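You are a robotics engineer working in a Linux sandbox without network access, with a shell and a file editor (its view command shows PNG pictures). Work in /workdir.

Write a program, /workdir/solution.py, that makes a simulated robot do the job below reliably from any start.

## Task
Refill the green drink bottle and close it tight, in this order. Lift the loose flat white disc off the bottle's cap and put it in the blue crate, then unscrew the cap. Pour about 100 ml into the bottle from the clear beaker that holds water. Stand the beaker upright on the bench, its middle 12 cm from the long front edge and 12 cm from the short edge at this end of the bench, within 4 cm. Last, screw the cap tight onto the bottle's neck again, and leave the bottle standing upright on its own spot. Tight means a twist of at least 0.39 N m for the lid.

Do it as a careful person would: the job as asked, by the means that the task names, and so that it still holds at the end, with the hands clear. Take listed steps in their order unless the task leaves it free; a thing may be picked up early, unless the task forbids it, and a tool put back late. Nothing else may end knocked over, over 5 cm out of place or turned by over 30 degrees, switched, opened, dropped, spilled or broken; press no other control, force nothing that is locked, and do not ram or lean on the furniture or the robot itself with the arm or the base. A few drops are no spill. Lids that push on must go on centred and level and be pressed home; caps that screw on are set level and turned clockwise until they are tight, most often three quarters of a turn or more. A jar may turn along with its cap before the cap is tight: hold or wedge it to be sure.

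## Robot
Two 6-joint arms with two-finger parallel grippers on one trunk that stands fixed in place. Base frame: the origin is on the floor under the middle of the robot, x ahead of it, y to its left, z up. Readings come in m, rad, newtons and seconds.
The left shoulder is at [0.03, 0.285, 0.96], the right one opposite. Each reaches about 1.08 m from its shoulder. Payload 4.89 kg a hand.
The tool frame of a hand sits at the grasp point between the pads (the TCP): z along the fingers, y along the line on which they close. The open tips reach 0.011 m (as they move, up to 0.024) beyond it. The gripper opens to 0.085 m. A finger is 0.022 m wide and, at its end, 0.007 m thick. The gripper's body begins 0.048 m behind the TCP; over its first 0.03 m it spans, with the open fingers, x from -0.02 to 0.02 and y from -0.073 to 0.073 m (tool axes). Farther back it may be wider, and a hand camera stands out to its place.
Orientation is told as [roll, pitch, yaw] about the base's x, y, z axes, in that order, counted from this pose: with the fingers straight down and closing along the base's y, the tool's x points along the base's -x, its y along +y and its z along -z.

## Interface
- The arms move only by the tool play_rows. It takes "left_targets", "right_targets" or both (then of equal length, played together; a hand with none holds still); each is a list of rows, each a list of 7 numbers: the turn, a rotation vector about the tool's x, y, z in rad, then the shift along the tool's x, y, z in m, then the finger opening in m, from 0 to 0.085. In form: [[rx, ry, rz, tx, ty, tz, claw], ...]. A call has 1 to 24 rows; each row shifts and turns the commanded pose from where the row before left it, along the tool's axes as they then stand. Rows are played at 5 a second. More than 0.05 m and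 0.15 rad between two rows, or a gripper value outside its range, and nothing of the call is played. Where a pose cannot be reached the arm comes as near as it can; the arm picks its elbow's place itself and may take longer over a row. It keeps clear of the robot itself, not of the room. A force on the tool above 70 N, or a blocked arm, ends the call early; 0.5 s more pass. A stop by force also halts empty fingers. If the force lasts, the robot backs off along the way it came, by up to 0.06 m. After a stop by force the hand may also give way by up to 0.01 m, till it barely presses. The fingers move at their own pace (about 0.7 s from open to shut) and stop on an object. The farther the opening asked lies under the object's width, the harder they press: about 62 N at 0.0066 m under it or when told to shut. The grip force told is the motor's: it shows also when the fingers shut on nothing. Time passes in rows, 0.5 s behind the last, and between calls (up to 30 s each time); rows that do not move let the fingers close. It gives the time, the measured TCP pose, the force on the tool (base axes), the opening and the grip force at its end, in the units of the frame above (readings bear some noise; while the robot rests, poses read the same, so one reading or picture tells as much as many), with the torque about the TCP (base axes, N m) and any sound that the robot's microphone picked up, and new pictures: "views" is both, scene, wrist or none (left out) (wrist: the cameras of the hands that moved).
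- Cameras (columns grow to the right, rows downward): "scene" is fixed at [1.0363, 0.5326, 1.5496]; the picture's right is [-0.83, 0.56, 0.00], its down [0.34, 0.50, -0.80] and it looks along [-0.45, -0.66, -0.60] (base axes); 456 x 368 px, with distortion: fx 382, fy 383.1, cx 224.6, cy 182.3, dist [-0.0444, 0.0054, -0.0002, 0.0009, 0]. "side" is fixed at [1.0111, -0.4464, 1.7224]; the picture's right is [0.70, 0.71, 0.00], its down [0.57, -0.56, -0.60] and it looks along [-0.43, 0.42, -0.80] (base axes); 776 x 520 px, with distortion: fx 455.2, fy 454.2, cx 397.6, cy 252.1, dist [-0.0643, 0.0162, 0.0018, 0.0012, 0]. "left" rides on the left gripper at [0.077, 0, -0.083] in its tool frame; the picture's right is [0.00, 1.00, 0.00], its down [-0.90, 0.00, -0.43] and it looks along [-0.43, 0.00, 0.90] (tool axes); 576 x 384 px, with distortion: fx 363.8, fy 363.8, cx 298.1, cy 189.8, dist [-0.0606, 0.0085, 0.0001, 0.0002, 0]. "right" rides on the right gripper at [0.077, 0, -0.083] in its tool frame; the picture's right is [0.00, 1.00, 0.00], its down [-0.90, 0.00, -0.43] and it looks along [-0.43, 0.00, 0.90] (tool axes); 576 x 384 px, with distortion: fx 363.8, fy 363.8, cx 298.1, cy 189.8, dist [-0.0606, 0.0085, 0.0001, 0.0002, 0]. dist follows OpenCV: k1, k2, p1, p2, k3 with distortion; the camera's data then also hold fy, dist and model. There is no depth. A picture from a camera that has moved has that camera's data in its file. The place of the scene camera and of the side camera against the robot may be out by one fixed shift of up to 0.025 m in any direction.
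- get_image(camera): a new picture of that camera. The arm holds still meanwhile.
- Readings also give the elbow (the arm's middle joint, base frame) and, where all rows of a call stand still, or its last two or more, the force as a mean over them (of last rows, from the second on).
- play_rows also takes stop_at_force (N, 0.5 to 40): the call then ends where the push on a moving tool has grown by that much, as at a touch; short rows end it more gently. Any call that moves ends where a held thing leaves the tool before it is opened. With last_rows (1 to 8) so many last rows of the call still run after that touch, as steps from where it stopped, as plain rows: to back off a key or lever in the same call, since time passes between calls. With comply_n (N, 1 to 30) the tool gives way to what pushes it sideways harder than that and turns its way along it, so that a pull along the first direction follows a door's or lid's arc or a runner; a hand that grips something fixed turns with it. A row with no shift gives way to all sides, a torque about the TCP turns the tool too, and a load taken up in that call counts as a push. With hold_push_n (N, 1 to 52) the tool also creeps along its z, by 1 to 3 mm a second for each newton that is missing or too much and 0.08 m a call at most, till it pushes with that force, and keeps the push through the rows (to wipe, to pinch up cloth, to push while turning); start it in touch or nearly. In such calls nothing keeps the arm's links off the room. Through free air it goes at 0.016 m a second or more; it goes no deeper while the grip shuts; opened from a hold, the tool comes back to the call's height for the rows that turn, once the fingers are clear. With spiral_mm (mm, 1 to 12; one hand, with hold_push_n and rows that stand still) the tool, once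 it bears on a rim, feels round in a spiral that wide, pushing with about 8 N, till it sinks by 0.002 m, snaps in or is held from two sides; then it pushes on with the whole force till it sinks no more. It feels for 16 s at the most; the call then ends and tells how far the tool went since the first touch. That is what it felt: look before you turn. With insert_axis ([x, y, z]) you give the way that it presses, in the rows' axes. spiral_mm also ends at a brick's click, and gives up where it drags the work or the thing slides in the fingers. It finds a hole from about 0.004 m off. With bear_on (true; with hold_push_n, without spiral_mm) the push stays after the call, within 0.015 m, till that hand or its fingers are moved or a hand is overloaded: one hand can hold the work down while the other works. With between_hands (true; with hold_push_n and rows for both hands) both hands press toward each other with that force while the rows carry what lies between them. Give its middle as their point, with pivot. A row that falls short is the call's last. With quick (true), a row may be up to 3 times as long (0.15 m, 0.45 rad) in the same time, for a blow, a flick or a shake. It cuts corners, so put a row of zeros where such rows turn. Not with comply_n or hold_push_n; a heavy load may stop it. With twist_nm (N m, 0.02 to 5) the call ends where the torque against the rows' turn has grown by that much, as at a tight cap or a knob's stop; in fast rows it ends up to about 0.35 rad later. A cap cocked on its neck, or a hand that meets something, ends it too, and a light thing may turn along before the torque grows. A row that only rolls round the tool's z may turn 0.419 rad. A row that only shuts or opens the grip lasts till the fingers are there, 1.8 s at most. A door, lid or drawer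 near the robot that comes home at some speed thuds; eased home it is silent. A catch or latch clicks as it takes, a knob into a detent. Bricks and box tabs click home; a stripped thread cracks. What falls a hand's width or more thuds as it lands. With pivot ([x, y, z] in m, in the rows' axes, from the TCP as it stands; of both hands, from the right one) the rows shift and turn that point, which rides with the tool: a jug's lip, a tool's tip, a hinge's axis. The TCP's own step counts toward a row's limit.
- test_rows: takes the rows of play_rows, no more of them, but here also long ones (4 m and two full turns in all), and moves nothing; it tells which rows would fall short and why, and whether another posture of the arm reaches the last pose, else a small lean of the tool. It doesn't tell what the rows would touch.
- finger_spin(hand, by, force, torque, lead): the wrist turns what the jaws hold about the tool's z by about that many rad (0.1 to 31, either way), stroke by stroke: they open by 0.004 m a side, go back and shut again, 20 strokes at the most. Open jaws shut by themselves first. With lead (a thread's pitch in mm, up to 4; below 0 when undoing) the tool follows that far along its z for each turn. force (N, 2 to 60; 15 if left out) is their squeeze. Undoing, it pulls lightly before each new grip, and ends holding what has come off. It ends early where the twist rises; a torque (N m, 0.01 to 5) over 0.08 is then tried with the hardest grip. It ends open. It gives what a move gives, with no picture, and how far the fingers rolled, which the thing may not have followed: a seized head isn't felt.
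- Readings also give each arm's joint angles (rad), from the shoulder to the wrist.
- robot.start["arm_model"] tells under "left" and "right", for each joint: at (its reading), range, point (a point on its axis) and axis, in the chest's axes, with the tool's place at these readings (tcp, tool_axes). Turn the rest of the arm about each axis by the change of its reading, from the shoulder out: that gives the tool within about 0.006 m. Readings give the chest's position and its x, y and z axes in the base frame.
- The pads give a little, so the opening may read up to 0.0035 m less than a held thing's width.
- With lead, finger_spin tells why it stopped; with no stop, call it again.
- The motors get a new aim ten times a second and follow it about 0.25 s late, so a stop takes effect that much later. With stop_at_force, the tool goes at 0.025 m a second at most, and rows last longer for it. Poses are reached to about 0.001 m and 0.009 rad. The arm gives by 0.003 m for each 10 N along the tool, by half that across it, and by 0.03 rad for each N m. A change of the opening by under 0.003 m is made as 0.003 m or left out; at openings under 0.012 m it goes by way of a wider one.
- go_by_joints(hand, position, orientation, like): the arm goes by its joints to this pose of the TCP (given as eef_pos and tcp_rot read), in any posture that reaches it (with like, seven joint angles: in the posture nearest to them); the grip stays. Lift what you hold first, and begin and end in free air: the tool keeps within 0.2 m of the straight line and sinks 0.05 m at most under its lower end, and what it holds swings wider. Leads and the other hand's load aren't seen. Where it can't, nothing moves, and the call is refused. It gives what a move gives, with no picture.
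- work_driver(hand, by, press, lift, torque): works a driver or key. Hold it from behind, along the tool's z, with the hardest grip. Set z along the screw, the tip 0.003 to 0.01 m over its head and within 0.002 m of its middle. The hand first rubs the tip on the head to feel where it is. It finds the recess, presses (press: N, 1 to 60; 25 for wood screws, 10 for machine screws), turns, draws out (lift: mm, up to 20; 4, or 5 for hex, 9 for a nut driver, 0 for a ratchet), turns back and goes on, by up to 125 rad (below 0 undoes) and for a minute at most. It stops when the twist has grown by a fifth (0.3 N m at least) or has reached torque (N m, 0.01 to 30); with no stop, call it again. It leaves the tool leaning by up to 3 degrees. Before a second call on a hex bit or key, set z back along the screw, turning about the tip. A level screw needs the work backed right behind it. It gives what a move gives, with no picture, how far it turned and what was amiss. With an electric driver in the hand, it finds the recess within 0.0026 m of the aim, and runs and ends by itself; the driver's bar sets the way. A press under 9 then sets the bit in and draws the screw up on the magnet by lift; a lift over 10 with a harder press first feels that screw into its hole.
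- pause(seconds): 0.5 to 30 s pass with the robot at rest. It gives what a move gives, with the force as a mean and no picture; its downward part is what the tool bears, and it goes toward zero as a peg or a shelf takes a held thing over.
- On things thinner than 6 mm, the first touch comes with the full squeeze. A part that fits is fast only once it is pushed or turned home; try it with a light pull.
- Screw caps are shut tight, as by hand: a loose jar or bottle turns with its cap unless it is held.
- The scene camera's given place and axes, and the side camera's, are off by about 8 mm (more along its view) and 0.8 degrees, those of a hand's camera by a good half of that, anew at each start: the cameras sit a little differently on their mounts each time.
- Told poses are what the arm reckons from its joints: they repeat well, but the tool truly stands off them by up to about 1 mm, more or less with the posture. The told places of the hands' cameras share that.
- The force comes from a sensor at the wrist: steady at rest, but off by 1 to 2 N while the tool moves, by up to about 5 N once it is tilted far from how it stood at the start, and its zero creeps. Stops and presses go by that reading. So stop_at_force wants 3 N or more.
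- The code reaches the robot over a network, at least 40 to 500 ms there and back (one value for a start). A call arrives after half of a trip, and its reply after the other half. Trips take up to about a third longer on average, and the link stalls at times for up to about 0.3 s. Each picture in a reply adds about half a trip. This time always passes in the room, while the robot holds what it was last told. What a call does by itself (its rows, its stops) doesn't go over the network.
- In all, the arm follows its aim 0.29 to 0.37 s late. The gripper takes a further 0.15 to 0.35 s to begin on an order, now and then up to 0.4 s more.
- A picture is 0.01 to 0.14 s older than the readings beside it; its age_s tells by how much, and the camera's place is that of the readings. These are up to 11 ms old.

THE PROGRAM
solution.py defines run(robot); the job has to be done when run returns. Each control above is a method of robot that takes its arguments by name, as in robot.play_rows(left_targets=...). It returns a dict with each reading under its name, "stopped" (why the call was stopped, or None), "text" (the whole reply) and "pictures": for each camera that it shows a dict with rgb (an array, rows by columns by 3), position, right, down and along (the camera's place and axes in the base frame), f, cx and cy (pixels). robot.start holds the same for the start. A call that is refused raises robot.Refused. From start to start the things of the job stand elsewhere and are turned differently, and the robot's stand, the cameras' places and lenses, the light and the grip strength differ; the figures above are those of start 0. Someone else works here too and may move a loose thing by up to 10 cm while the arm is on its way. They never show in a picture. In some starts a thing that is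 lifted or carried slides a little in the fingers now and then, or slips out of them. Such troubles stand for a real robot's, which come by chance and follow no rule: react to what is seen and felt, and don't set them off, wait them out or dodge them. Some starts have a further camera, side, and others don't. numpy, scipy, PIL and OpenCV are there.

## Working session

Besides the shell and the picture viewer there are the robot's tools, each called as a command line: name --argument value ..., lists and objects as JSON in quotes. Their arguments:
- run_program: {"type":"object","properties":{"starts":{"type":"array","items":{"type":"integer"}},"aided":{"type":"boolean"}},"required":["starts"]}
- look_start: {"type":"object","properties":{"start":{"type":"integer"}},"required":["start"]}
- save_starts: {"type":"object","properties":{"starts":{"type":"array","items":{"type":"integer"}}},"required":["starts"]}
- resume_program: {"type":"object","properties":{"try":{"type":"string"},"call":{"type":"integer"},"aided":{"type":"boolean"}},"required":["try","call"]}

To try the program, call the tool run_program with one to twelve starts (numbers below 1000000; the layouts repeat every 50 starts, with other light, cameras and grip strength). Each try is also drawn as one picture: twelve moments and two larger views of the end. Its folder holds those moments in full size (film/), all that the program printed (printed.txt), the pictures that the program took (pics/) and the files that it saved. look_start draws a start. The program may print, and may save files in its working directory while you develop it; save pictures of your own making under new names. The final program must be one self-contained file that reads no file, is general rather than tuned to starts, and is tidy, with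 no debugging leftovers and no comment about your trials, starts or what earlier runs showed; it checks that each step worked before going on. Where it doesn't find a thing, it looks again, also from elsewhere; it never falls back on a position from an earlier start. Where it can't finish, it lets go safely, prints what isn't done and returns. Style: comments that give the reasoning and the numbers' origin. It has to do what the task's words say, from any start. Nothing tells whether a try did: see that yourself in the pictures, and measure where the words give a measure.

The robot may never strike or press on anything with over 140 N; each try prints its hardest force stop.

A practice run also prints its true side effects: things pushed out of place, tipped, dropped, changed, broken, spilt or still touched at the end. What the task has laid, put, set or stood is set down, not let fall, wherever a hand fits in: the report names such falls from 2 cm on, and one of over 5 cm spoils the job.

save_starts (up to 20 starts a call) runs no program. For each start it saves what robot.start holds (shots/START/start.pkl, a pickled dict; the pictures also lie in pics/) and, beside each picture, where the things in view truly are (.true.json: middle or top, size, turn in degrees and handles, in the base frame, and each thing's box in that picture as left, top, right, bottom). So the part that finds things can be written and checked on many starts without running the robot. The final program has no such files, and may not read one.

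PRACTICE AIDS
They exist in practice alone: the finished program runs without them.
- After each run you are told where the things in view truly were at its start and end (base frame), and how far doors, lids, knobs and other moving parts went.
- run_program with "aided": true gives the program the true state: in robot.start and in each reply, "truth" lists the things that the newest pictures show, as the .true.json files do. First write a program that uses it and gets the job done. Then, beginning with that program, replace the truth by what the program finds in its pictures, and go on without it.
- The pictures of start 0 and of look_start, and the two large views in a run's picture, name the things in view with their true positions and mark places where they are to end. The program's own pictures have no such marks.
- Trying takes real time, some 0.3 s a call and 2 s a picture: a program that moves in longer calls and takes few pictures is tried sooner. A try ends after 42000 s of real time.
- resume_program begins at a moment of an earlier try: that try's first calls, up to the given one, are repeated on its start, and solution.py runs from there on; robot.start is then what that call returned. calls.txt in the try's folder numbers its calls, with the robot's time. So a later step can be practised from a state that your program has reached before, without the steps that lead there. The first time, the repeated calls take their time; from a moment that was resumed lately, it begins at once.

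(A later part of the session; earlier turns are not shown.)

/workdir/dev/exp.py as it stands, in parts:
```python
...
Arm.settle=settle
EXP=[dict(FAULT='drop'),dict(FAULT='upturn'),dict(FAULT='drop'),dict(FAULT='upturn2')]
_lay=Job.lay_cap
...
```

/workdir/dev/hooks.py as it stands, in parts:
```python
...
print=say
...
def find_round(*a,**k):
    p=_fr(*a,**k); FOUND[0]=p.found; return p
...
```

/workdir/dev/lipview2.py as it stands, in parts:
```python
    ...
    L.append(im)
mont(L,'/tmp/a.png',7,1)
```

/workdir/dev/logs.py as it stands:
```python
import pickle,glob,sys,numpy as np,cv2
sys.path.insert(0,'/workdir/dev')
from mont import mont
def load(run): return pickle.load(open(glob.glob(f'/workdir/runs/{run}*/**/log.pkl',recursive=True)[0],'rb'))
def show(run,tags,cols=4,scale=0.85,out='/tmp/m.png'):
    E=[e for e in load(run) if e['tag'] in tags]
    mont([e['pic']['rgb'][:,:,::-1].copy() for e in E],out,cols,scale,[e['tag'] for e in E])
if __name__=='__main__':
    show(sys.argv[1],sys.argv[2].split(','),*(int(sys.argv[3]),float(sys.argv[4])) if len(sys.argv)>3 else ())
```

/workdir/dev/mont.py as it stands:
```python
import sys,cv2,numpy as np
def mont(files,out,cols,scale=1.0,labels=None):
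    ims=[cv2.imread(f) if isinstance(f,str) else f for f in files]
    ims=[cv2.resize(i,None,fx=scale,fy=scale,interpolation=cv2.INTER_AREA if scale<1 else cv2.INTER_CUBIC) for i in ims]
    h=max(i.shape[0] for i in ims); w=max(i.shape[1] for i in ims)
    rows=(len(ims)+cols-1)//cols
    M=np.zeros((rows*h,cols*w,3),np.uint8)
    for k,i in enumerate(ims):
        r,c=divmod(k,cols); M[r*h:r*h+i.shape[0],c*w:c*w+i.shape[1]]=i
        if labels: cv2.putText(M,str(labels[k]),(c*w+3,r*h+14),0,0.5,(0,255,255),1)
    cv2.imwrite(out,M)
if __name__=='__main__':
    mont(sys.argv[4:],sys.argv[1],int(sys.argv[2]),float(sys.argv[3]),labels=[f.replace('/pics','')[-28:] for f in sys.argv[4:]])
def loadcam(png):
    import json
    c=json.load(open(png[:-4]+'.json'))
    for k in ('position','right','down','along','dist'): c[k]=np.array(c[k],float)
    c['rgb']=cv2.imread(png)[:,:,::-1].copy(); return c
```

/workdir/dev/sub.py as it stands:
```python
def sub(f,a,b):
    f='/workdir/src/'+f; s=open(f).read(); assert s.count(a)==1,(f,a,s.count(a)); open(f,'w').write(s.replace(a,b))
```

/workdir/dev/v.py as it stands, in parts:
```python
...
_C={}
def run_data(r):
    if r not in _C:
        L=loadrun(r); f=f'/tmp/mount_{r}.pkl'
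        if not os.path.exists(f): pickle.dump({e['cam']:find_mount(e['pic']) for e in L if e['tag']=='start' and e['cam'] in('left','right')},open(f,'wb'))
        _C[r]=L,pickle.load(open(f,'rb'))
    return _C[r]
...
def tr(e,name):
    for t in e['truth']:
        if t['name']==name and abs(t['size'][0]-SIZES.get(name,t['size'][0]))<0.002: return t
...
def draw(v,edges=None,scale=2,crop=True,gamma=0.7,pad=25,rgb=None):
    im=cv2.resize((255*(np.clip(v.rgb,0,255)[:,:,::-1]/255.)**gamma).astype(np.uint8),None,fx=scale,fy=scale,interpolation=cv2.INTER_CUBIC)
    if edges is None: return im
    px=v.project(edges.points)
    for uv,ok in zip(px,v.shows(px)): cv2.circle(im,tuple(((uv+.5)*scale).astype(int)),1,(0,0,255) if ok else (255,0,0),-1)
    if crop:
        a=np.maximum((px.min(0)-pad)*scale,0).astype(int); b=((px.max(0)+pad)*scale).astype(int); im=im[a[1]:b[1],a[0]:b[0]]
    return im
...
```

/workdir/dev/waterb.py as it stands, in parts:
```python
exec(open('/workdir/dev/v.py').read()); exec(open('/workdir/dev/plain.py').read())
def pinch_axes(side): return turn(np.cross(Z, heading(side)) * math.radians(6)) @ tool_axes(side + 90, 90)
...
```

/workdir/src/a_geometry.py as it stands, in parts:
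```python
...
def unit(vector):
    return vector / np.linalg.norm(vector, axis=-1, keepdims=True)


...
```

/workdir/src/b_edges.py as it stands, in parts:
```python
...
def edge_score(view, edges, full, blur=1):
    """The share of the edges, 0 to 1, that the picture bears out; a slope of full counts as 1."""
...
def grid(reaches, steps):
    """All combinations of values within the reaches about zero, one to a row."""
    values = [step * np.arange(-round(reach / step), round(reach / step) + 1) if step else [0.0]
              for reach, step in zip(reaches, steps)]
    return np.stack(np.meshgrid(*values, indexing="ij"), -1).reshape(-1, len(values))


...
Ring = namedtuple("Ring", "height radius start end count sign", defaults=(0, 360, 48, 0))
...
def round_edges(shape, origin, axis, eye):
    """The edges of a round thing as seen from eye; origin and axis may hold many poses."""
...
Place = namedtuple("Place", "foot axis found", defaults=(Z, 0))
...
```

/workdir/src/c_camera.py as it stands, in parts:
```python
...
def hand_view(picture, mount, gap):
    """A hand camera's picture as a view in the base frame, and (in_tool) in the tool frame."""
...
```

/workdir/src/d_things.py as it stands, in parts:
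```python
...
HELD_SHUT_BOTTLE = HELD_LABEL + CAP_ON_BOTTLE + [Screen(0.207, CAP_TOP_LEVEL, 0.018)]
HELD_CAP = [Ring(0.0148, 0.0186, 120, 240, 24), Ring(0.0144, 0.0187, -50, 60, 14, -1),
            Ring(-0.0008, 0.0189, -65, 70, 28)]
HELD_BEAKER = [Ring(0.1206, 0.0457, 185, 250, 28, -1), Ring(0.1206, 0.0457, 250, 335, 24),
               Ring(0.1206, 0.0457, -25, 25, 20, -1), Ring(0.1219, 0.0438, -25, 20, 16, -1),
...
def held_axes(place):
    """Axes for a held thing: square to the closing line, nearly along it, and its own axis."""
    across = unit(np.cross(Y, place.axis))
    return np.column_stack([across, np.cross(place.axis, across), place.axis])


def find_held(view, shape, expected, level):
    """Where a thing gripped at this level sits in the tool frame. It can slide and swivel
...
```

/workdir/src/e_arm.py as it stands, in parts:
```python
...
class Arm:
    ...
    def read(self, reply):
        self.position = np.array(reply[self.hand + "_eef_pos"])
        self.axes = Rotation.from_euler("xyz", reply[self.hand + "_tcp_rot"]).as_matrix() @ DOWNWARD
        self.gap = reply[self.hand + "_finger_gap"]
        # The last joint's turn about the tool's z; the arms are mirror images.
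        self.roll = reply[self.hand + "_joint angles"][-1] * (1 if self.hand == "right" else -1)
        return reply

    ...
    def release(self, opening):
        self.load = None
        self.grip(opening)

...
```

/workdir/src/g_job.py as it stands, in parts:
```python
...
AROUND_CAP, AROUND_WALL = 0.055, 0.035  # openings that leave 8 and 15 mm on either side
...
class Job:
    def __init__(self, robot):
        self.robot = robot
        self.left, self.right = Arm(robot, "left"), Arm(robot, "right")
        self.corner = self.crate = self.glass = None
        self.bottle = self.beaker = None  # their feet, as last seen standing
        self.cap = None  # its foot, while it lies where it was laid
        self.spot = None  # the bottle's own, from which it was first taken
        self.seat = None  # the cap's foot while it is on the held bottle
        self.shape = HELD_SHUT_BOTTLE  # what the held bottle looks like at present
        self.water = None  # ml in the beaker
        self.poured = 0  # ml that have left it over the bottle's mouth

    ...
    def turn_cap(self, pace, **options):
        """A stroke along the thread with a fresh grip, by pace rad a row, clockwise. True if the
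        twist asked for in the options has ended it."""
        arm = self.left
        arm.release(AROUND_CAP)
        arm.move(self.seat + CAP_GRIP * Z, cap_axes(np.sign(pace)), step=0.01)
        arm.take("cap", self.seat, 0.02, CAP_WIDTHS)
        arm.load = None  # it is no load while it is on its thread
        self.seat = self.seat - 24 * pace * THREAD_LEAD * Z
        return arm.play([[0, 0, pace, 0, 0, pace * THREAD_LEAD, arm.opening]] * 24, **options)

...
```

run_program --starts '[43,25,27,28]' --aided true

```text
start 43: the program ran to its end; ended at 380 s after 221 calls; force stops 0; side effects: none; picture: runs/046_start43/film.png
truly, at the start (base frame, m): plastic lid middle [0.86, -0.115, 1.014], turned -90.0 degrees; sample crate middle [0.621, -0.221, 0.83], turned -99.0 degrees; drink bottle middle [0.86, -0.115, 0.892], turned -35.0 degrees; beaker middle [0.597, 0.061, 0.841], turned -7.0 degrees; lab bench middle [0.927, -1.615, 0.39], turned -90.0 degrees
truly, at the end (base frame, m): plastic lid middle [0.566, -0.183, 0.789], turned -33.0 degrees; sample crate middle [0.621, -0.221, 0.83], turned -99.0 degrees; drink bottle middle [0.861, -0.115, 0.892], turned -40.0 degrees; beaker middle [0.569, 0.148, 0.841], turned -10.0 degrees; lab bench middle [0.927, -1.615, 0.39], turned -90.0 degrees; lid middle [0.861, -0.115, 1.0], turned -2.0 degrees; sample bag middle [0.709, -0.182, 0.848], turned -9.0 degrees; sample bag middle [0.696, -0.223, 0.841], turned -9.0 degrees; sample bag middle [0.711, -0.208, 0.839], turned -9.0 degrees; sample bag middle [0.705, -0.167, 0.845], turned -9.0 degrees; sample bag middle [0.702, -0.263, 0.839], turned -9.0 degrees; sample bag middle [0.698, -0.249, 0.834], turned -9.0 degrees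; sample bag middle [0.687, -0.284, 0.833], turned -9.0 degrees; silica gel packet middle [0.804, -0.412, 0.783], turned -84.0 degrees; test order form middle [0.724, -0.46, 0.78], its own corners [[0.693, -0.564, 0.78], [0.812, -0.523, 0.78], [0.754, -0.357, 0.78], [0.636, -0.397, 0.78]], 100% lying open; lid middle [1.002, -0.297, 0.86], turned -90.0 degrees
   0.0 EXP 2 {'FAULT': 'drop'}
 143.9 INJECT drop
 147.6 Trying again: the cap has slipped out of the fingers.
 236.0 STROKE of 100 water 142 onset 69.5
 257.0 POURED 98

start 25: the program ran to its end; ended at 632 s after 327 calls; force stops 0; side effects: none; picture: runs/046_start25/film.png
truly, at the start (base frame, m): plastic lid middle [0.86, -0.015, 1.014], turned -90.0 degrees; sample crate middle [0.577, -0.122, 0.83], turned -97.0 degrees; drink bottle middle [0.86, -0.015, 0.892], turned -35.0 degrees; beaker middle [0.634, 0.326, 0.841], turned -169.0 degrees; lab bench middle [0.927, -1.515, 0.39], turned -90.0 degrees; sample bag middle [0.653, -0.115, 0.845], turned -7.0 degrees; sample bag middle [0.664, -0.08, 0.848], turned -7.0 degrees; sample bag middle [0.661, -0.151, 0.842], turned -7.0 degrees; sample bag middle [0.646, -0.172, 0.836], turned -7.0 degrees; sample bag middle [0.66, -0.065, 0.845], turned -7.0 degrees; sample bag middle [0.657, -0.139, 0.837], turned -7.0 degrees; sample bag middle [0.667, -0.103, 0.841], turned -7.0 degrees
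truly, at the end (base frame, m): plastic lid middle [0.522, -0.091, 0.789], turned -32.0 degrees; sample crate middle [0.577, -0.122, 0.83], turned -97.0 degrees; drink bottle middle [0.862, -0.016, 0.892], turned -40.0 degrees; beaker middle [0.57, 0.245, 0.841], turned -171.0 degrees; lab bench middle [0.927, -1.515, 0.39], turned -90.0 degrees; lid middle [0.862, -0.016, 1.0], turned -11.0 degrees; sample bag middle [0.653, -0.115, 0.845], turned -7.0 degrees; sample bag middle [0.664, -0.08, 0.848], turned -7.0 degrees; sample bag middle [0.661, -0.151, 0.842], turned -7.0 degrees; sample bag middle [0.667, -0.103, 0.841], turned -7.0 degrees; sample bag middle [0.657, -0.139, 0.837], turned -7.0 degrees; sample bag middle [0.66, -0.065, 0.845], turned -7.0 degrees; sample bag middle [0.646, -0.172, 0.836], turned -7.0 degrees; silica gel packet middle [0.804, -0.312, 0.783], turned -84.0 degrees; test order form middle [0.724, -0.36, 0.78], its own corners [[0.693, -0.464, 0.78], [0.812, -0.423, 0.78], [0.754, -0.257, 0.78], [0.636, -0.297, 0.78]], 100% lying open; lid middle [1.002, -0.197, 0.86], turned -90.0 degrees
truly, parts that move: left gas strut turns from -40 (shut) to 25 (open) degrees: -0 at the start, -0 to -0 on the way, -0 at the end; left strut rod slides from -10 (shut) to 135 (open) mm: 0.2 at the start, 0.2 to 0.2 on the way, 0.2 at the end
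   0.0 EXP 1 {'FAULT': 'upturn'}
 145.0 INJECT upturn
 257.2 flipped
 272.7 INJECT lost
 272.7 Trying again: the cap has slipped out of the fingers.
 482.4 STROKE of 100 water 161 onset 67.7
 502.7 POURED 101

start 27: the program ran to its end; ended at 563 s after 328 calls; force stops 0; side effects: drink/cap on the floor; drink/cap was dropped, not set down; picture: runs/046_start27/film.png
truly, at the start (base frame, m): plastic lid middle [0.91, -0.115, 1.014], turned -90.0 degrees; sample crate middle [0.671, -0.221, 0.83], turned -99.0 degrees; drink bottle middle [0.91, -0.115, 0.892], turned -35.0 degrees; beaker middle [0.551, 0.045, 0.841], turned 131.0 degrees; lab bench middle [0.977, -1.615, 0.39], turned -90.0 degrees
truly, at the end (base frame, m): plastic lid middle [0.619, -0.182, 0.789], turned -33.0 degrees; sample crate middle [0.671, -0.221, 0.83], turned -99.0 degrees; drink bottle middle [0.911, -0.114, 0.892], turned -40.0 degrees; beaker middle [0.618, 0.147, 0.841], turned 131.0 degrees; lab bench middle [0.977, -1.615, 0.39], turned -90.0 degrees; sample bag middle [0.748, -0.217, 0.844], turned -9.0 degrees; sample bag middle [0.76, -0.182, 0.848], turned -9.0 degrees; sample bag middle [0.762, -0.205, 0.841], turned -9.0 degrees; sample bag middle [0.756, -0.167, 0.845], turned -9.0 degrees; sample bag middle [0.753, -0.262, 0.838], turned -9.0 degrees; sample bag middle [0.749, -0.248, 0.833], turned -9.0 degrees; sample bag middle [0.737, -0.283, 0.833], turned -9.0 degrees; silica gel packet middle [0.854, -0.412, 0.783], turned -84.0 degrees; test order form middle [0.774, -0.46, 0.78], its own corners [[0.743, -0.564, 0.78], [0.862, -0.523, 0.78], [0.804, -0.357, 0.78], [0.686, -0.397, 0.78]], 100% lying open; lid middle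 [1.052, -0.297, 0.86], turned -90.0 degrees; monitor middle [1.134, -0.376, 1.035], turned -90.0 degrees
   0.0 EXP 3 {'FAULT': 'upturn2'}
 129.6 INJECT upturn
 228.1 flipped
 294.3 STROKE of 100 water 209 onset 63.2
 311.7 POURED 103
 481.2 Trying again: the fingers have missed the cap.
 492.3 Trying again: the fingers have missed the cap.
 503.9 Trying again: the fingers have missed the cap.
 516.9 Trying again: the fingers have missed the cap.
 529.7 Stopped: the fingers have missed the cap.
 529.7 Not done: screw the cap tight; stand the bottle on its spot.

start 28: the program ran to its end; ended at 381 s after 211 calls; force stops 0; side effects: none; picture: runs/046_start28/film.png
truly, at the start (base frame, m): plastic lid middle [0.91, -0.114, 1.014], turned -90.0 degrees; sample crate middle [0.609, -0.125, 0.83], turned -12.0 degrees; drink bottle middle [0.91, -0.114, 0.892], turned -35.0 degrees; beaker middle [0.818, 0.203, 0.841], turned -136.0 degrees; lab bench middle [0.977, -1.615, 0.39], turned -90.0 degrees
truly, at the end (base frame, m): plastic lid middle [0.627, -0.189, 0.789], turned -126.0 degrees; sample crate middle [0.609, -0.125, 0.83], turned -12.0 degrees; drink bottle middle [0.91, -0.114, 0.892], turned -36.0 degrees; beaker middle [0.618, 0.145, 0.841], turned -135.0 degrees; lab bench middle [0.977, -1.615, 0.39], turned -90.0 degrees; lid middle [0.91, -0.114, 1.0], turned 173.0 degrees; sample bag middle [0.665, -0.06, 0.836], turned 78.0 degrees; sample bag middle [0.646, -0.044, 0.842], turned 78.0 degrees; sample bag middle [0.633, -0.047, 0.837], turned 78.0 degrees; sample bag middle [0.609, -0.048, 0.845], turned 78.0 degrees; sample bag middle [0.598, -0.034, 0.841], turned 78.0 degrees; sample bag middle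 [0.575, -0.035, 0.848], turned 78.0 degrees; sample bag middle [0.56, -0.038, 0.845], turned 78.0 degrees; silica gel packet middle [0.854, -0.412, 0.783], turned -84.0 degrees; test order form middle [0.774, -0.46, 0.78], its own corners [[0.744, -0.564, 0.78], [0.862, -0.523, 0.78], [0.804, -0.356, 0.78], [0.686, -0.397, 0.78]], 100% lying open; lid middle [1.052, -0.297, 0.86], turned -90.0 degrees
   0.0 EXP 0 {'FAULT': 'drop'}
 139.3 INJECT drop
 143.0 Trying again: the cap has slipped out of the fingers.
 243.2 STROKE of 100 water 201 onset 64.0
 262.3 POURED 99
```

```bash
cd /workdir && awk '$1>322 && $1<495' runs/046_start27/log.txt | cut -c1-200 | head -50
```

```text
 323.9    find stand_beaker BEAKER [-0.1  0.6 -1.3] 0.77
 328.5    find close_bottle/seat_cap/pick_cap/locate_cap CAP None 0.35
 328.5    find close_bottle/seat_cap/pick_cap/locate_cap UPTURNED_CAP [725.3  46.3 780. ] 0.99
 333.2    find close_bottle/seat_cap/pick_cap UPTURNED_CAP [726.9  46.4 780. ] 0.99
 334.3    find close_bottle/seat_cap/pick_cap UPTURNED_CAP [726.8  46.4 780. ] 1.0
 336.5    find close_bottle/seat_cap/pick_cap UPTURNED_CAP [726.7  46.8 780. ] 0.99
 357.7    held close_bottle/seat_cap/pick_cap/regrip_bottle/stand_bottle bottle 0.83 moved [-0.   0.  -0.1] [ 0.  -0.1  0.1] err [-0.1 -0.1  0.4] tilt 0.7 1
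 362.0    close_bottle/seat_cap/pick_cap/regrip_bottle/stand_bottle play_rows {'stop_at_force': 4} stopped in row 7 (right hand): the force on the tool changed p [ 906.6 -117.6  925.3] F [2.0, -4.1, 1
 368.7    find close_bottle/seat_cap/pick_cap/regrip_bottle/stand_bottle BOTTLE [ 1.1 -0.5  0.7] 0.9
 399.0    ANGLE close_bottle/seat_cap/pick_cap/regrip_bottle/turn_cap_over right 0.004 roll 3.004
 422.0    find close_bottle/seat_cap/pick_cap/regrip_bottle/pick_bottle BOTTLE [ 1.5 -1.6  0.7] 0.95
 425.0    find close_bottle/seat_cap/pick_cap/regrip_bottle/pick_bottle BOTTLE [ 1.3 -0.3  0.7] 0.94
 427.0    find close_bottle/seat_cap/pick_cap/regrip_bottle/pick_bottle BOTTLE [ 0.9 -0.2  0.7] 0.91
 455.5    held close_bottle/seat_cap/present_bottle bottle 0.87 moved [-0.   0.8  0.1] [0.1 0.2 0.4] err [-0.2 -0.1  0.4] tilt 0.5 1
 459.3    held close_bottle/seat_cap cap 0.74 moved [-10.6   0.2  10. ] [-7.   1.6  0.5] err [ 1.3 10.9 -7.8] tilt 7.4 8
 462.0    held close_bottle/seat_cap cap 0.67 moved [-0.7  0.2  1. ] [-0.9 -3.1  0.1] err [ 1.7 12.7 -6.6] tilt 3.2 15
 463.4    held close_bottle/seat_cap cap 0.7 moved [-0.5 -0.   0.7] [ 1.8  0.8 -0.2] err [ 1.8 13.5 -7.2] tilt 1.9 16
 464.7    held close_bottle/seat_cap cap 0.74 moved [ 0.6 -0.1 -0.7] [-1.4 -1.8  0.2] err [ 1.9 12.7 -6.8] tilt 2.0 14
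 466.1    held close_bottle/seat_cap cap 0.7 moved [-0.2 -0.1  0.3] [ 1.1  0.2 -0.1] err [ 1.8 12.8 -7.7] tilt 1.2 16
 469.6    close_bottle/seat_cap play_rows {'stop_at_force': 4} stopped in row 7 (left hand): the force on the tool changed  p [ 578.4   84.5 1171.6] F [-1.0, -1.2, 1.2] M 0.0 
 473.1    close_bottle/seat_cap play_rows {'hold_push_n': 6, 'twist_nm': 0.2} None p [ 565.9  104.9 1168.5] F [-4.6, -0.1, 5.6] M 0.08 
 474.6    SOUND heard: thud, thud
 475.7    SOUND heard: thud, thud
 481.2 Trying again: the fingers have missed the cap.
 492.3 Trying again: the fingers have missed the cap.
```

View /workdir/runs/046_start27/film.png

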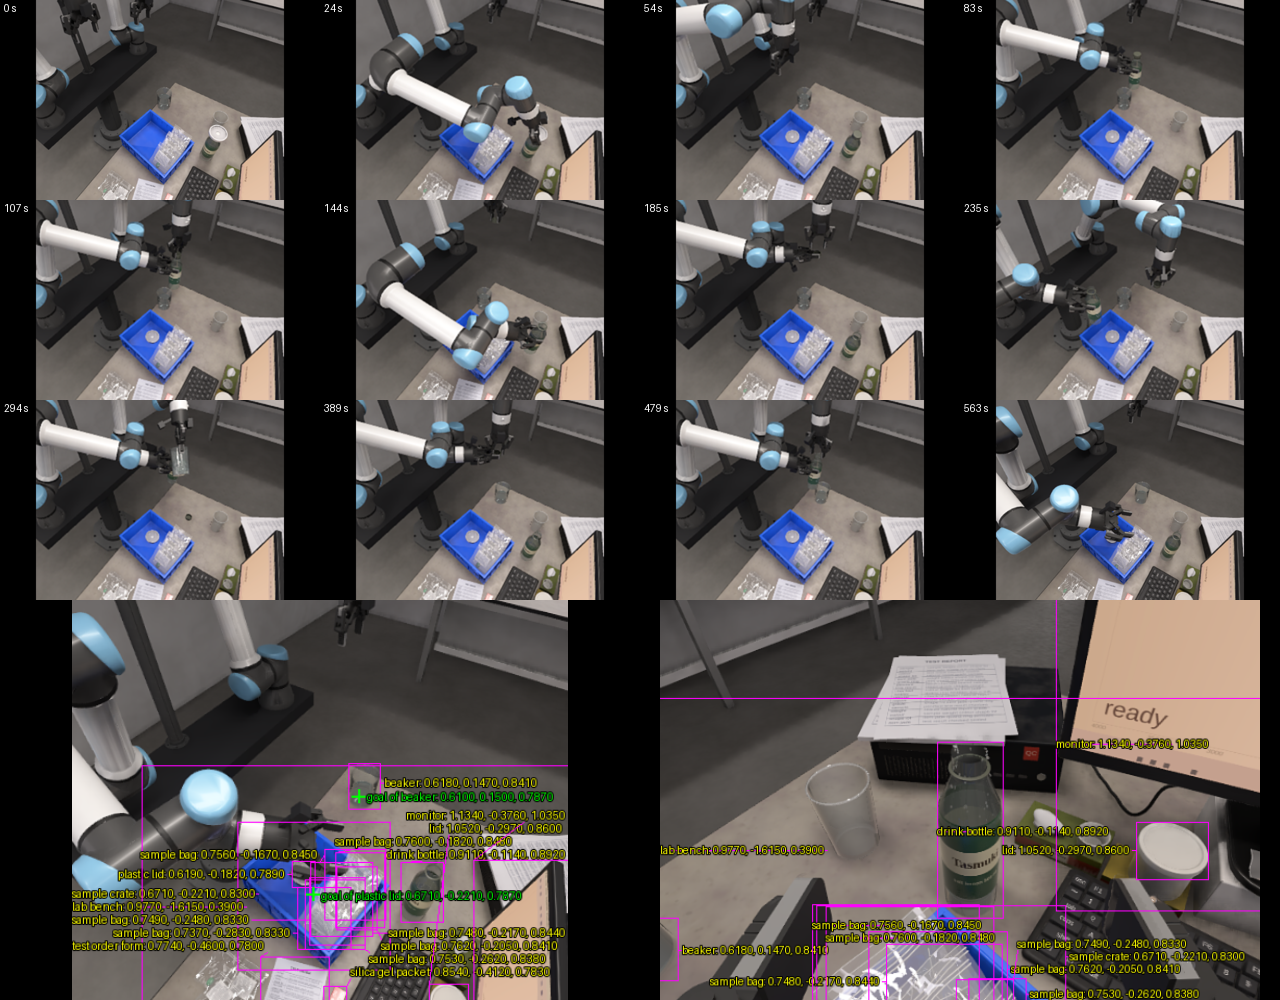

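```bash
cd /workdir && cat > /tmp/t.py <<'E'
exec(open('/workdir/dev/v.py').read())
r='046_start27'; L,M=run_data(r); ims=[]
for e in L:
    if e['tag'].endswith('seat_cap') and e['cam']=='left' and len(ims)<6:
        v=hand_view(e['pic'],M['left'],e['gap']); t=tr(e,'lid'); held=Place(*e['held'])
        p=find_held(v,HELD_CAP,held,0.008); c=(np.array(t['centre'])-e['p'])@e['R']
        print(e['clock'],e['gap'],'true centre in tool',c*1000,t['tilt'],'prior',(held.foot+.008*held.axis)*1000,'found',(p.foot+.008*p.axis)*1000,p.axis,p.found)
        best=None
        for a in (-.14,0,.14):
            ax=unit(np.array([a,0,-1.])); q=find_round(v.in_tool,HELD_CAP,c,[.002,0,.002,.06,0],[.001,.001,.001,.03,.02],[0.01,0.0015,0.01,0.15,0.02],held_axes(Place(c,ax)),.008)
            ed=round_edges(HELD_CAP,q.foot,q.axis,v.in_tool.position); s=edge_score(v.in_tool,ed,0.04)
            print('    near truth',(q.foot+.008*q.axis)*1000,q.axis,round(q.found,2),round(float(s),2))
            if best is None or s>best[0]: best=s,ed
        ed=round_edges(HELD_CAP,p.foot,p.axis,v.in_tool.position); print('    score of found',edge_score(v.in_tool,ed,0.04),[float(edge_score(v.in_tool,x,0.04,4)) for x in (ed,best[1])])
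        for x in (None,ed,best[1]): ims.append(draw(v.in_tool,x,scale=2,crop=False)[260:700,380:800])
cv2.imwrite('/tmp/a.png',np.vstack([np.hstack(ims[:3]),np.hstack(ims[3:])]))
E
python3 /tmp/t.py
```

```text
459.3 0.0373 true centre in tool [-0.74 -0.25 17.4 ] 8 prior [-1.18 -0.46 15.21] found [-11.73  -0.26  25.18] [-0.13  0.03 -0.99] 0.7424242424242424
    near truth [-0.64 -0.02 17.22] [ 0.12  0.02 -0.99] 0.85 0.59
    near truth [ 1.89 -0.01 14.46] [ 0.06  0.03 -1.  ] 0.73 0.58
    near truth [-0.64 -0.02 17.26] [ 0.12  0.02 -0.99] 0.92 0.59
    score of found 0.680285814371473 [0.564224972804368, 0.5317571914620203]
462.0 0.0373 true centre in tool [-0.59  0.36 18.13] 15 prior [-11.73  -0.26  25.18] found [-12.48  -0.09  26.21] [-0.14 -0.03 -0.99] 0.6666666666666666
    near truth [-1.34  0.21 18.37] [ 0.12 -0.   -0.99] 0.88 0.72
    near truth [-1.33  0.21 18.36] [ 0.12 -0.   -0.99] 0.88 0.72
    near truth [-1.34  0.21 18.37] [ 0.12 -0.   -0.99] 0.88 0.71
    score of found 0.6804798509876377 [0.6790260318684886, 0.7440030253601435]
```

View /tmp/a.png

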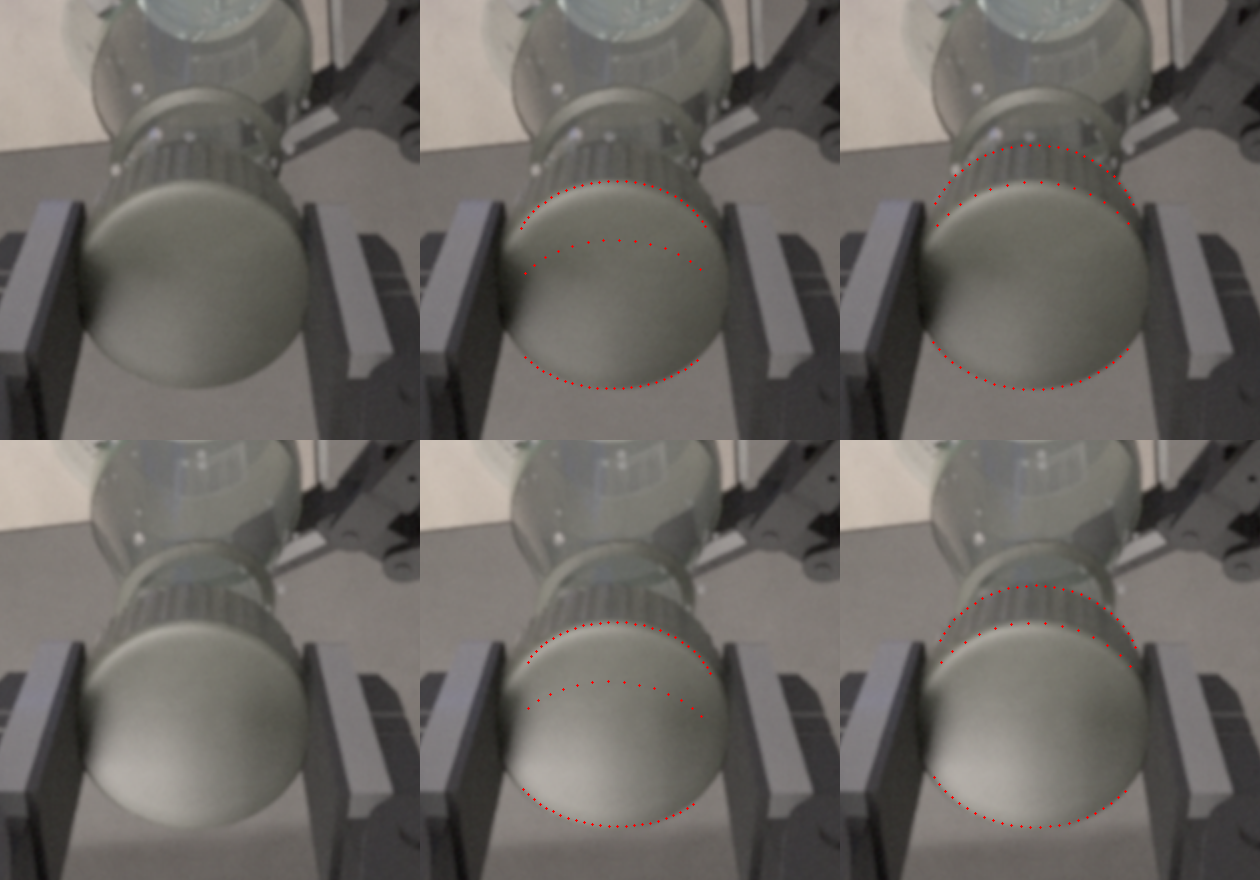

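```bash
cd /workdir && cat > dev/heldcap.py <<'E'
# held-cap benchmark: error and the margin of the true pose over the best wrong one
exec(open('/workdir/dev/v.py').read())
F='/tmp/heldcap.pkl'
if not os.path.exists(F):
    D=[]
    for d in sorted(glob.glob('/workdir/runs/0[2-4]*/log.pkl')):
        r=d.split('/')[-2]
        try: L,M=run_data(r)
        except Exception: continue
        for e in L:
            if e['cam']!='left' or e.get('load')!='cap' or M.get('left') is None or not e.get('held'): continue
            t=tr(e,'lid')
            if t and t['tilt']<40: D.append((r,e['tag'],e['pic'],M['left'],e['gap'],(np.array(t['centre'])-e['p'])@e['R']))
        _C.clear()
    pickle.dump(D,open(F,'wb'))
D=pickle.load(open(F,'rb')); V=[(r,tag,hand_view(p,m,g),c) for r,tag,p,m,g,c in D]
def bench(name,shape):
    errs=[];margins=[];founds=[]
    for r,tag,v,c in V:
        G=grid([.014,0,.012,.27,0],[.001,.001,.001,.03,.02]); ax=held_axes(Place(c,-Z))
        axis=unit(ax[:,2]+G[:,3:]@ax[:,:2].T); foot=c+G[:,:3]@ax.T-0.008*axis
        s=np.concatenate([edge_score(v.in_tool,round_edges(shape,foot[k:k+2000],axis[k:k+2000],v.in_tool.position),0.04,1) for k in range(0,len(G),2000)])
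        d=np.linalg.norm(G[:,:3],axis=1); margins.append(s[d<0.004].max()-s[d>0.007].max())
        p=find_held(v,shape,Place(np.array([0,0,0.022]),-Z),0.008); errs.append(np.linalg.norm(p.foot+.008*p.axis-c)*1000); founds.append(p.found)
    errs,margins=np.array(errs),np.array(margins); w=np.argsort(-errs)[:4]
    print(name,len(errs),'err med %.1f p90 %.1f'%(np.median(errs),np.percentile(errs,90)),[(V[i][0][:3]+V[i][0][9:],V[i][1][-8:],round(errs[i],1)) for i in w],'margin',np.sort(margins)[:6],'med %.2f'%np.median(margins),'found',np.sort(founds)[:3],flush=True)
if __name__=='__main__':
    bench('now',HELD_CAP)
    bench('A',[Ring(0.0148, 0.0186, 120, 240, 24), Ring(0.0144, 0.0187, -50, 60, 28, -1), Ring(-0.0008, 0.0189, -65, 70, 18)])
    bench('B',[Ring(0.0148, 0.0186, 110, 250, 28), Ring(0.0144, 0.0187, -65, 68, 32, -1), Ring(-0.0008, 0.0189, -65, 70, 20)])
E
time python3 dev/heldcap.py
```

```text
now 146 err med 1.0 p90 1.8 [('0269', '/lay_cap', np.float64(20.3)), ('04521', 'seat_cap', np.float64(13.9)), ('04627', 'seat_cap', np.float64(13.5)), ('0269', '/lay_cap', np.float64(11.8))] margin [-0.09 -0.04 -0.04 -0.03 -0.02 -0.01] med 0.18 found [0.65 0.69 0.73]
A 146 err med 1.0 p90 1.7 [('0269', '/lay_cap', np.float64(16.5)), ('0269', '/lay_cap', np.float64(10.8)), ('04627', 'seat_cap', np.float64(2.5)), ('02723', 'lay_cap', np.float64(2.4))] margin [0.03 0.05 0.05 0.05 0.06 0.06] med 0.18 found [0.73 0.75 0.77]
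B 146 err med 1.0 p90 1.6 [('0269', '/lay_cap', np.float64(16.6)), ('0269', '/lay_cap', np.float64(10.7)), ('02723', 'lay_cap', np.float64(2.4)), ('02939', 'lay_cap', np.float64(2.2))] margin [0.04 0.06 0.06 0.07 0.08 0.08] med 0.21 found [0.71 0.73 0.86]
real	4m49.828s
user	4m26.061s
sys	0m21.431s
```

```bash
cd /workdir && cat > /tmp/t.py <<'E'
__name__='x'; exec(open('/workdir/dev/heldcap.py').read())
B=[Ring(0.0148, 0.0186, 110, 250, 28), Ring(0.0144, 0.0187, -65, 68, 32, -1), Ring(-0.0008, 0.0189, -65, 70, 20)]
C=np.array([c for *_,c in V])*1000; print('centres: x',np.sort(C[:,0])[[0,1,2,-3,-2,-1]],'z',np.sort(C[:,2])[[0,1,2,3,-3,-2,-1]])
for r,tag,v,c in V:
    if r=='026_start9' or r=='045_start21':
        p=find_held(v,B,Place(np.array([0,0,0.022]),-Z),0.008); print(r,tag[-20:],c*1000,(p.foot+.008*p.axis)*1000,p.axis,round(p.found,2))
E
python3 /tmp/t.py; grep "held.* cap" runs/026_start9/log.txt runs/045_start21/log.txt | cut -c1-170
```

```text
centres: x [-1.7  -1.46 -1.36  1.94  1.96  2.64] z [-7.99 -7.23 -1.9  -1.49 18.13 23.51 24.  ]
026_start9 lay_cap [-0.27  0.    3.8 ] [-0.39 -0.03  3.42] [-0.  0. -1.] 0.95
026_start9 lay_cap [-0.21  0.    4.7 ] [-0.39 -0.07  3.41] [-0.   -0.01 -1.  ] 0.94
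026_start9 lay_cap [ 0.06 -0.08  2.8 ] [-0.34 -0.06  1.48] [ 0.   -0.01 -1.  ] 0.95
026_start9 lay_cap [ 0.21  0.22 -1.9 ] [-0.24 -0.09 -2.62] [ 0.02 -0.01 -1.  ] 0.95
026_start9 lay_cap [ 0.7   0.02 -1.49] [-0.26 -0.09 -2.59] [ 0.02 -0.01 -1.  ] 0.97
026_start9 lay_cap [-0.2  -0.04 -1.3 ] [-0.25 -0.08 -2.61] [ 0.02 -0.01 -1.  ] 0.95
026_start9 let_go/lay_cap [ 0.6  -0.06 -7.99] [-8.84 -0.39  5.7 ] [-0.08  0.   -1.  ] 0.73
026_start9 let_go/lay_cap [-0.48  0.14 -7.23] [-6.41 -0.34  1.62] [-0.04  0.01 -1.  ] 0.71
045_start21 lose_bottle/seat_cap [ 1.57  0.06 13.6 ] [ 0.32  0.11 13.47] [ 0.14  0.03 -0.99] 0.97
045_start21 lose_bottle/seat_cap [ 0.63  0.4  13.87] [ 0.6   0.1  13.22] [ 0.14  0.03 -0.99] 0.93
045_start21 lose_bottle/seat_cap [ 1.17  0.16 14.  ] [ 0.43  0.13 13.42] [ 0.14  0.03 -0.99] 0.97
runs/026_start9/log.txt: 145.7    held lay_cap cap 0.97 moved [ -0.3  -0.  -10.6] [-0.5  0.  -0. ] err [ 0.  -0.1  0.4] tilt 0.9 1
runs/026_start9/log.txt: 147.9    held lay_cap cap 0.97 moved [ 0. -0. -0.] [ 0.1 -0.3  0. ] err [ 0.  -0.1  1.3] tilt 0.1 2
runs/026_start9/log.txt: 158.6    held lay_cap cap 0.96 moved [ 0.  -0.  -1.9] [ 0.4 -0.3  0. ] err [ 0.2 -0.3  1.4] tilt 0.6 2
runs/026_start9/log.txt: 169.2    held lay_cap cap 0.98 moved [ 0.1 -0.  -4.1] [ 0.8 -0.   0. ] err [-0.  -0.5  0.7] tilt 1.1 3
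runs/026_start9/log.txt: 170.4    held lay_cap cap 0.98 moved [-0.  0.  0.] [0. 0. 0.] err [ 0.4 -0.9  1.1] tilt 0.2 2
runs/026_start9/log.txt: 181.7    held lay_cap cap 0.96 moved [ 0.  0. -0.] [-0.   0.1 -0. ] err [ 0.  -0.1  1.3] tilt 0.5 2
runs/026_start9/log.txt: 192.9    held let_go/lay_cap cap 0.98 moved [ 0.1 -0.  -6.3] [ 1.5 -0.1  0.1] err [ 0.4 -0.6  0.9] tilt 1.6 3
runs/026_start9/log.txt: 195.0    held let_go/lay_cap cap 0.98 moved [-0.  0.  0.] [0.  0.2 0. ] err [-0.3  0.2  1.7] tilt 0.2 2
runs/045_start21/log.txt: 242.0    held lay_cap cap 0.91 moved [-0.6  0.4 -1.5] [3.4 1.7 0.1] err [0.6 0.8 2. ] tilt 3.8 171
runs/045_start21/log.txt: 243.4    held lay_cap cap 0.73 moved [-1.8 -0.3  3.5] [-2.1 -3.1 -0.1] err [ 1.7 -0.4 -1.6] tilt 3.6 175
runs/045_start21/log.txt: 245.8    held lay_cap cap 0.79 moved [-0.1 -0.   0.1] [ 0.2 -0.4  0. ] err [ 1.6 -0.8 -2.3] tilt 0.6 173
runs/045_start21/log.txt: 464.3    held close_bottle/seat_cap cap 0.77 moved [ 3.   0.9 -3.9] [5.  3.  0.3] err [-0.3 -1.2  2.8] tilt 6.3 9
runs/045_start21/log.txt: 465.7    held close_bottle/seat_cap cap 0.92 moved [-2.1 -0.1  2.2] [ 2.4 -1.   0.2] err [ 0.3 -0.1  0.8] tilt 2.5 4
runs/045_start21/log.txt: 468.0    held close_bottle/seat_cap cap 0.94 moved [-0.1  0.   0.2] [ 0.2 -0.2  0. ] err [0.1 0.7 0.7] tilt 0.6 2
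```

```bash
cd /workdir && python3 - <<'E'
exec(open('dev/sub.py').read())
sub('d_things.py','''HELD_CAP = [Ring(0.0148, 0.0186, 120, 240, 24), Ring(0.0144, 0.0187, -50, 60, 14, -1),
            Ring(-0.0008, 0.0189, -65, 70, 28)]
''','''HELD_CAP = [Ring(0.0148, 0.0186, 110, 250, 28), Ring(0.0144, 0.0187, -65, 68, 32, -1),
            Ring(-0.0008, 0.0189, -65, 70, 20)]  # the lower edge is faint against the neck
''')
sub('g_job.py','''        arm.load = None  # it is no load while it is on its thread
''','''        arm.load, self.shape = None, HELD_SHUT_BOTTLE  # it is no load while it is on its thread
''')
sub('g_job.py','''        self.shape = HELD_SHUT_BOTTLE
        arm.release(AROUND_CAP)
''','''        arm.release(AROUND_CAP)
''')
E
awk 'length>100{print FILENAME": "FNR}' src/*.py
sed -i "s/^EXP=\[dict(FAULT='drop'),dict(FAULT='upturn'),dict(FAULT='drop'),dict(FAULT='upturn2')\]/EXP=[dict(FAULT='upturn2'),dict(FAULT='upturn2'),dict(FAULT='loose'),dict(FAULT='stop')]/" dev/exp.py; rm -rf /tmp/expids; mkdir /tmp/expids; mkdir /tmp/expids/0 /tmp/expids/1 /tmp/expids/2 /tmp/expids/3; rmdir /tmp/expids/*; ./build.sh dev
```

```text
(no output)
```

run_program --starts '[29,31,27,32]' --aided true

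```text
start 29: the program ran to its end; ended at 538 s after 315 calls; force stops 0; side effects: none; picture: runs/047_start29/film.png
truly, at the start (base frame, m): plastic lid middle [0.86, -0.014, 1.014], turned -90.0 degrees; sample crate middle [0.6, -0.101, 0.83], turned -96.0 degrees; drink bottle middle [0.86, -0.014, 0.892], turned -35.0 degrees; beaker middle [0.673, 0.29, 0.841], turned 97.0 degrees; lab bench middle [0.927, -1.515, 0.39], turned -90.0 degrees
truly, at the end (base frame, m): plastic lid middle [0.545, -0.065, 0.789], turned -31.0 degrees; sample crate middle [0.6, -0.101, 0.83], turned -96.0 degrees; drink bottle middle [0.86, -0.016, 0.892], turned -38.0 degrees; beaker middle [0.57, 0.246, 0.841], turned 98.0 degrees; lab bench middle [0.927, -1.515, 0.39], turned -90.0 degrees; lid middle [0.86, -0.016, 1.0], turned -11.0 degrees; sample bag middle [0.684, -0.13, 0.842], turned -6.0 degrees; sample bag middle [0.676, -0.093, 0.845], turned -6.0 degrees; sample bag middle [0.686, -0.058, 0.848], turned -6.0 degrees; sample bag middle [0.68, -0.117, 0.837], turned -6.0 degrees; sample bag middle [0.69, -0.081, 0.841], turned -6.0 degrees; sample bag middle [0.682, -0.043, 0.845], turned -6.0 degrees; sample bag middle [0.668, -0.159, 0.831], turned -6.0 degrees; silica gel packet middle [0.804, -0.312, 0.783], turned -84.0 degrees; test order form middle [0.724, -0.36, 0.78], its own corners [[0.694, -0.464, 0.78], [0.812, -0.423, 0.78], [0.754, -0.256, 0.78], [0.636, -0.297, 0.78]], 100% lying open; lid middle [1.002, -0.197, 0.86], turned -90.0 degrees
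truly, parts that move: left gas strut turns from -40 (shut) to 25 (open) degrees: -0 at the start, -0 to -0 on the way, -0 at the end; left strut rod slides from -10 (shut) to 135 (open) mm: 0.2 at the start, 0.2 to 0.2 on the way, 0.2 at the end
   0.0 EXP 1 {'FAULT': 'upturn2'}
 137.6 INJECT upturn
 238.0 flipped
 305.6 STROKE of 100 water 196 onset 64.4
 324.4 POURED 101

start 31: the program ran to its end; ended at 535 s after 313 calls; force stops 0; side effects: none; picture: runs/047_start31/film.png
truly, at the start (base frame, m): plastic lid middle [0.96, -0.115, 1.014], turned -90.0 degrees; sample crate middle [0.721, -0.221, 0.83], turned -99.0 degrees; drink bottle middle [0.96, -0.115, 0.892], turned -35.0 degrees; beaker middle [0.628, 0.023, 0.841], turned -170.0 degrees; lab bench middle [1.027, -1.615, 0.39], turned -90.0 degrees
truly, at the end (base frame, m): plastic lid middle [0.668, -0.184, 0.789], turned -33.0 degrees; sample crate middle [0.721, -0.221, 0.83], turned -99.0 degrees; drink bottle middle [0.96, -0.114, 0.892], turned -38.0 degrees; beaker middle [0.671, 0.147, 0.841], turned -170.0 degrees; lab bench middle [1.027, -1.615, 0.39], turned -90.0 degrees; lid middle [0.96, -0.114, 1.0], turned -24.0 degrees; sample bag middle [0.798, -0.217, 0.845], turned -9.0 degrees; sample bag middle [0.809, -0.182, 0.848], turned -9.0 degrees; sample bag middle [0.804, -0.253, 0.842], turned -9.0 degrees; sample bag middle [0.812, -0.205, 0.841], turned -9.0 degrees; sample bag middle [0.8, -0.241, 0.837], turned -9.0 degrees; sample bag middle [0.805, -0.167, 0.845], turned -9.0 degrees; sample bag middle [0.789, -0.274, 0.836], turned -9.0 degrees; silica gel packet middle [0.904, -0.412, 0.783], turned -84.0 degrees; test order form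 middle [0.824, -0.46, 0.78], its own corners [[0.793, -0.564, 0.78], [0.912, -0.523, 0.78], [0.854, -0.357, 0.78], [0.736, -0.397, 0.78]], 100% lying open; lid middle [1.102, -0.297, 0.86], turned -90.0 degrees
   0.0 EXP 0 {'FAULT': 'upturn2'}
 128.4 INJECT upturn
 230.0 flipped
 295.5 STROKE of 100 water 230 onset 61.4
 314.9 POURED 101

start 27: the program ran to its end; ended at 470 s after 266 calls; force stops 0; side effects: none; picture: runs/047_start27/film.png
truly, at the start (base frame, m): plastic lid middle [0.91, -0.115, 1.014], turned -90.0 degrees; sample crate middle [0.671, -0.221, 0.83], turned -99.0 degrees; drink bottle middle [0.91, -0.115, 0.892], turned -35.0 degrees; beaker middle [0.551, 0.045, 0.841], turned 131.0 degrees; lab bench middle [0.977, -1.615, 0.39], turned -90.0 degrees
truly, at the end (base frame, m): plastic lid middle [0.62, -0.184, 0.789], turned -34.0 degrees; sample crate middle [0.671, -0.221, 0.83], turned -99.0 degrees; drink bottle middle [0.911, -0.114, 0.892], turned -38.0 degrees; beaker middle [0.618, 0.146, 0.841], turned 130.0 degrees; lab bench middle [0.977, -1.615, 0.39], turned -90.0 degrees; lid middle [0.911, -0.114, 1.0], turned 16.0 degrees; sample bag middle [0.746, -0.226, 0.841], turned -9.0 degrees; sample bag middle [0.758, -0.188, 0.844], turned -9.0 degrees; sample bag middle [0.76, -0.213, 0.838], turned -9.0 degrees; sample bag middle [0.752, -0.264, 0.84], turned -9.0 degrees; sample bag middle [0.755, -0.167, 0.845], turned -9.0 degrees; sample bag middle [0.748, -0.251, 0.835], turned -9.0 degrees; sample bag middle [0.737, -0.285, 0.835], turned -9.0 degrees; silica gel packet middle [0.854, -0.412, 0.783], turned -84.0 degrees; test order form middle [0.774, -0.46, 0.78], its own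 corners [[0.743, -0.564, 0.78], [0.862, -0.523, 0.78], [0.804, -0.357, 0.78], [0.686, -0.397, 0.78]], 100% lying open; lid middle [1.052, -0.297, 0.86], turned -90.0 degrees
   0.0 EXP 2 {'FAULT': 'loose'}
 194.6 STROKE of 100 water 208 onset 63.3
 211.8 POURED 99
 303.2 INJECT loose
 352.8 Trying again: the cap didn't sit tight.
 414.9 INJECT beside
 428.8 Trying again: the bottle stands beside its spot.

start 32: the program ran to its end; ended at 456 s after 196 calls; force stops 1, the hardest at 70 N; side effects: drink tipped; drink/cap on the floor; drink was pushed out of place; drink was dropped, not set down; picture: runs/047_start32/film.png
truly, at the start (base frame, m): plastic lid middle [0.91, -0.114, 1.014], turned -90.0 degrees; sample crate middle [0.659, -0.109, 0.83], turned 93.0 degrees; drink bottle middle [0.91, -0.114, 0.892], turned -35.0 degrees; beaker middle [0.706, 0.099, 0.841], turned 14.0 degrees; lab bench middle [0.977, -1.615, 0.39], turned -90.0 degrees
truly, at the end (base frame, m): plastic lid middle [0.715, -0.075, 0.789], turned -21.0 degrees; sample crate middle [0.659, -0.109, 0.83], turned 93.0 degrees; drink bottle middle [2.303, 1.156, 0.032], turned 111.0 degrees; beaker middle [0.706, 0.099, 0.841], turned 14.0 degrees; lab bench middle [0.977, -1.615, 0.39], turned -90.0 degrees; cotton wad middle [1.043, -0.147, 0.824]; sample cup middle [1.045, -0.21, 0.825], turned -90.0 degrees; lens tissue box middle [1.052, -0.172, 0.797], turned -86.0 degrees; drinking glass middle [0.889, 0.071, 0.838], turned -90.0 degrees; lid middle [1.052, -0.297, 0.86], turned -90.0 degrees; plastic tub middle [1.052, -0.297, 0.832], turned -90.0 degrees; lens tissue box middle [1.052, -0.288, 0.791], turned -88.0 degrees; monitor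 cord middle [1.178, -0.221, 0.843]; monitor middle [1.134, -0.376, 1.035], turned -90.0 degrees; sample bag middle [0.585, -0.13, 0.845], turned -177.0 degrees; sample bag middle [0.588, -0.18, 0.845], turned -177.0 degrees
   0.0 EXP 3 {'FAULT': 'stop'}
 190.8 Trying again: the None has slipped out of the fingers.
 331.9 Trying again: the cap hasn't come off.
 410.1 Trying again: the left arm was stopped: stopped in row 4 (right hand): the force on the tool passed its limit at 70 N (the readings are from after the stop); the commanded pose is now the measu
 429.0 Stopped: the bottle isn't seen in the fingers.
 429.0 Not done: unscrew the cap; lay the cap aside; pour the water; stand the beaker at its goal; screw the cap tight; stand the bottle on its spot.
 455.6 While letting go: the bottle isn't seen in the fingers.
```

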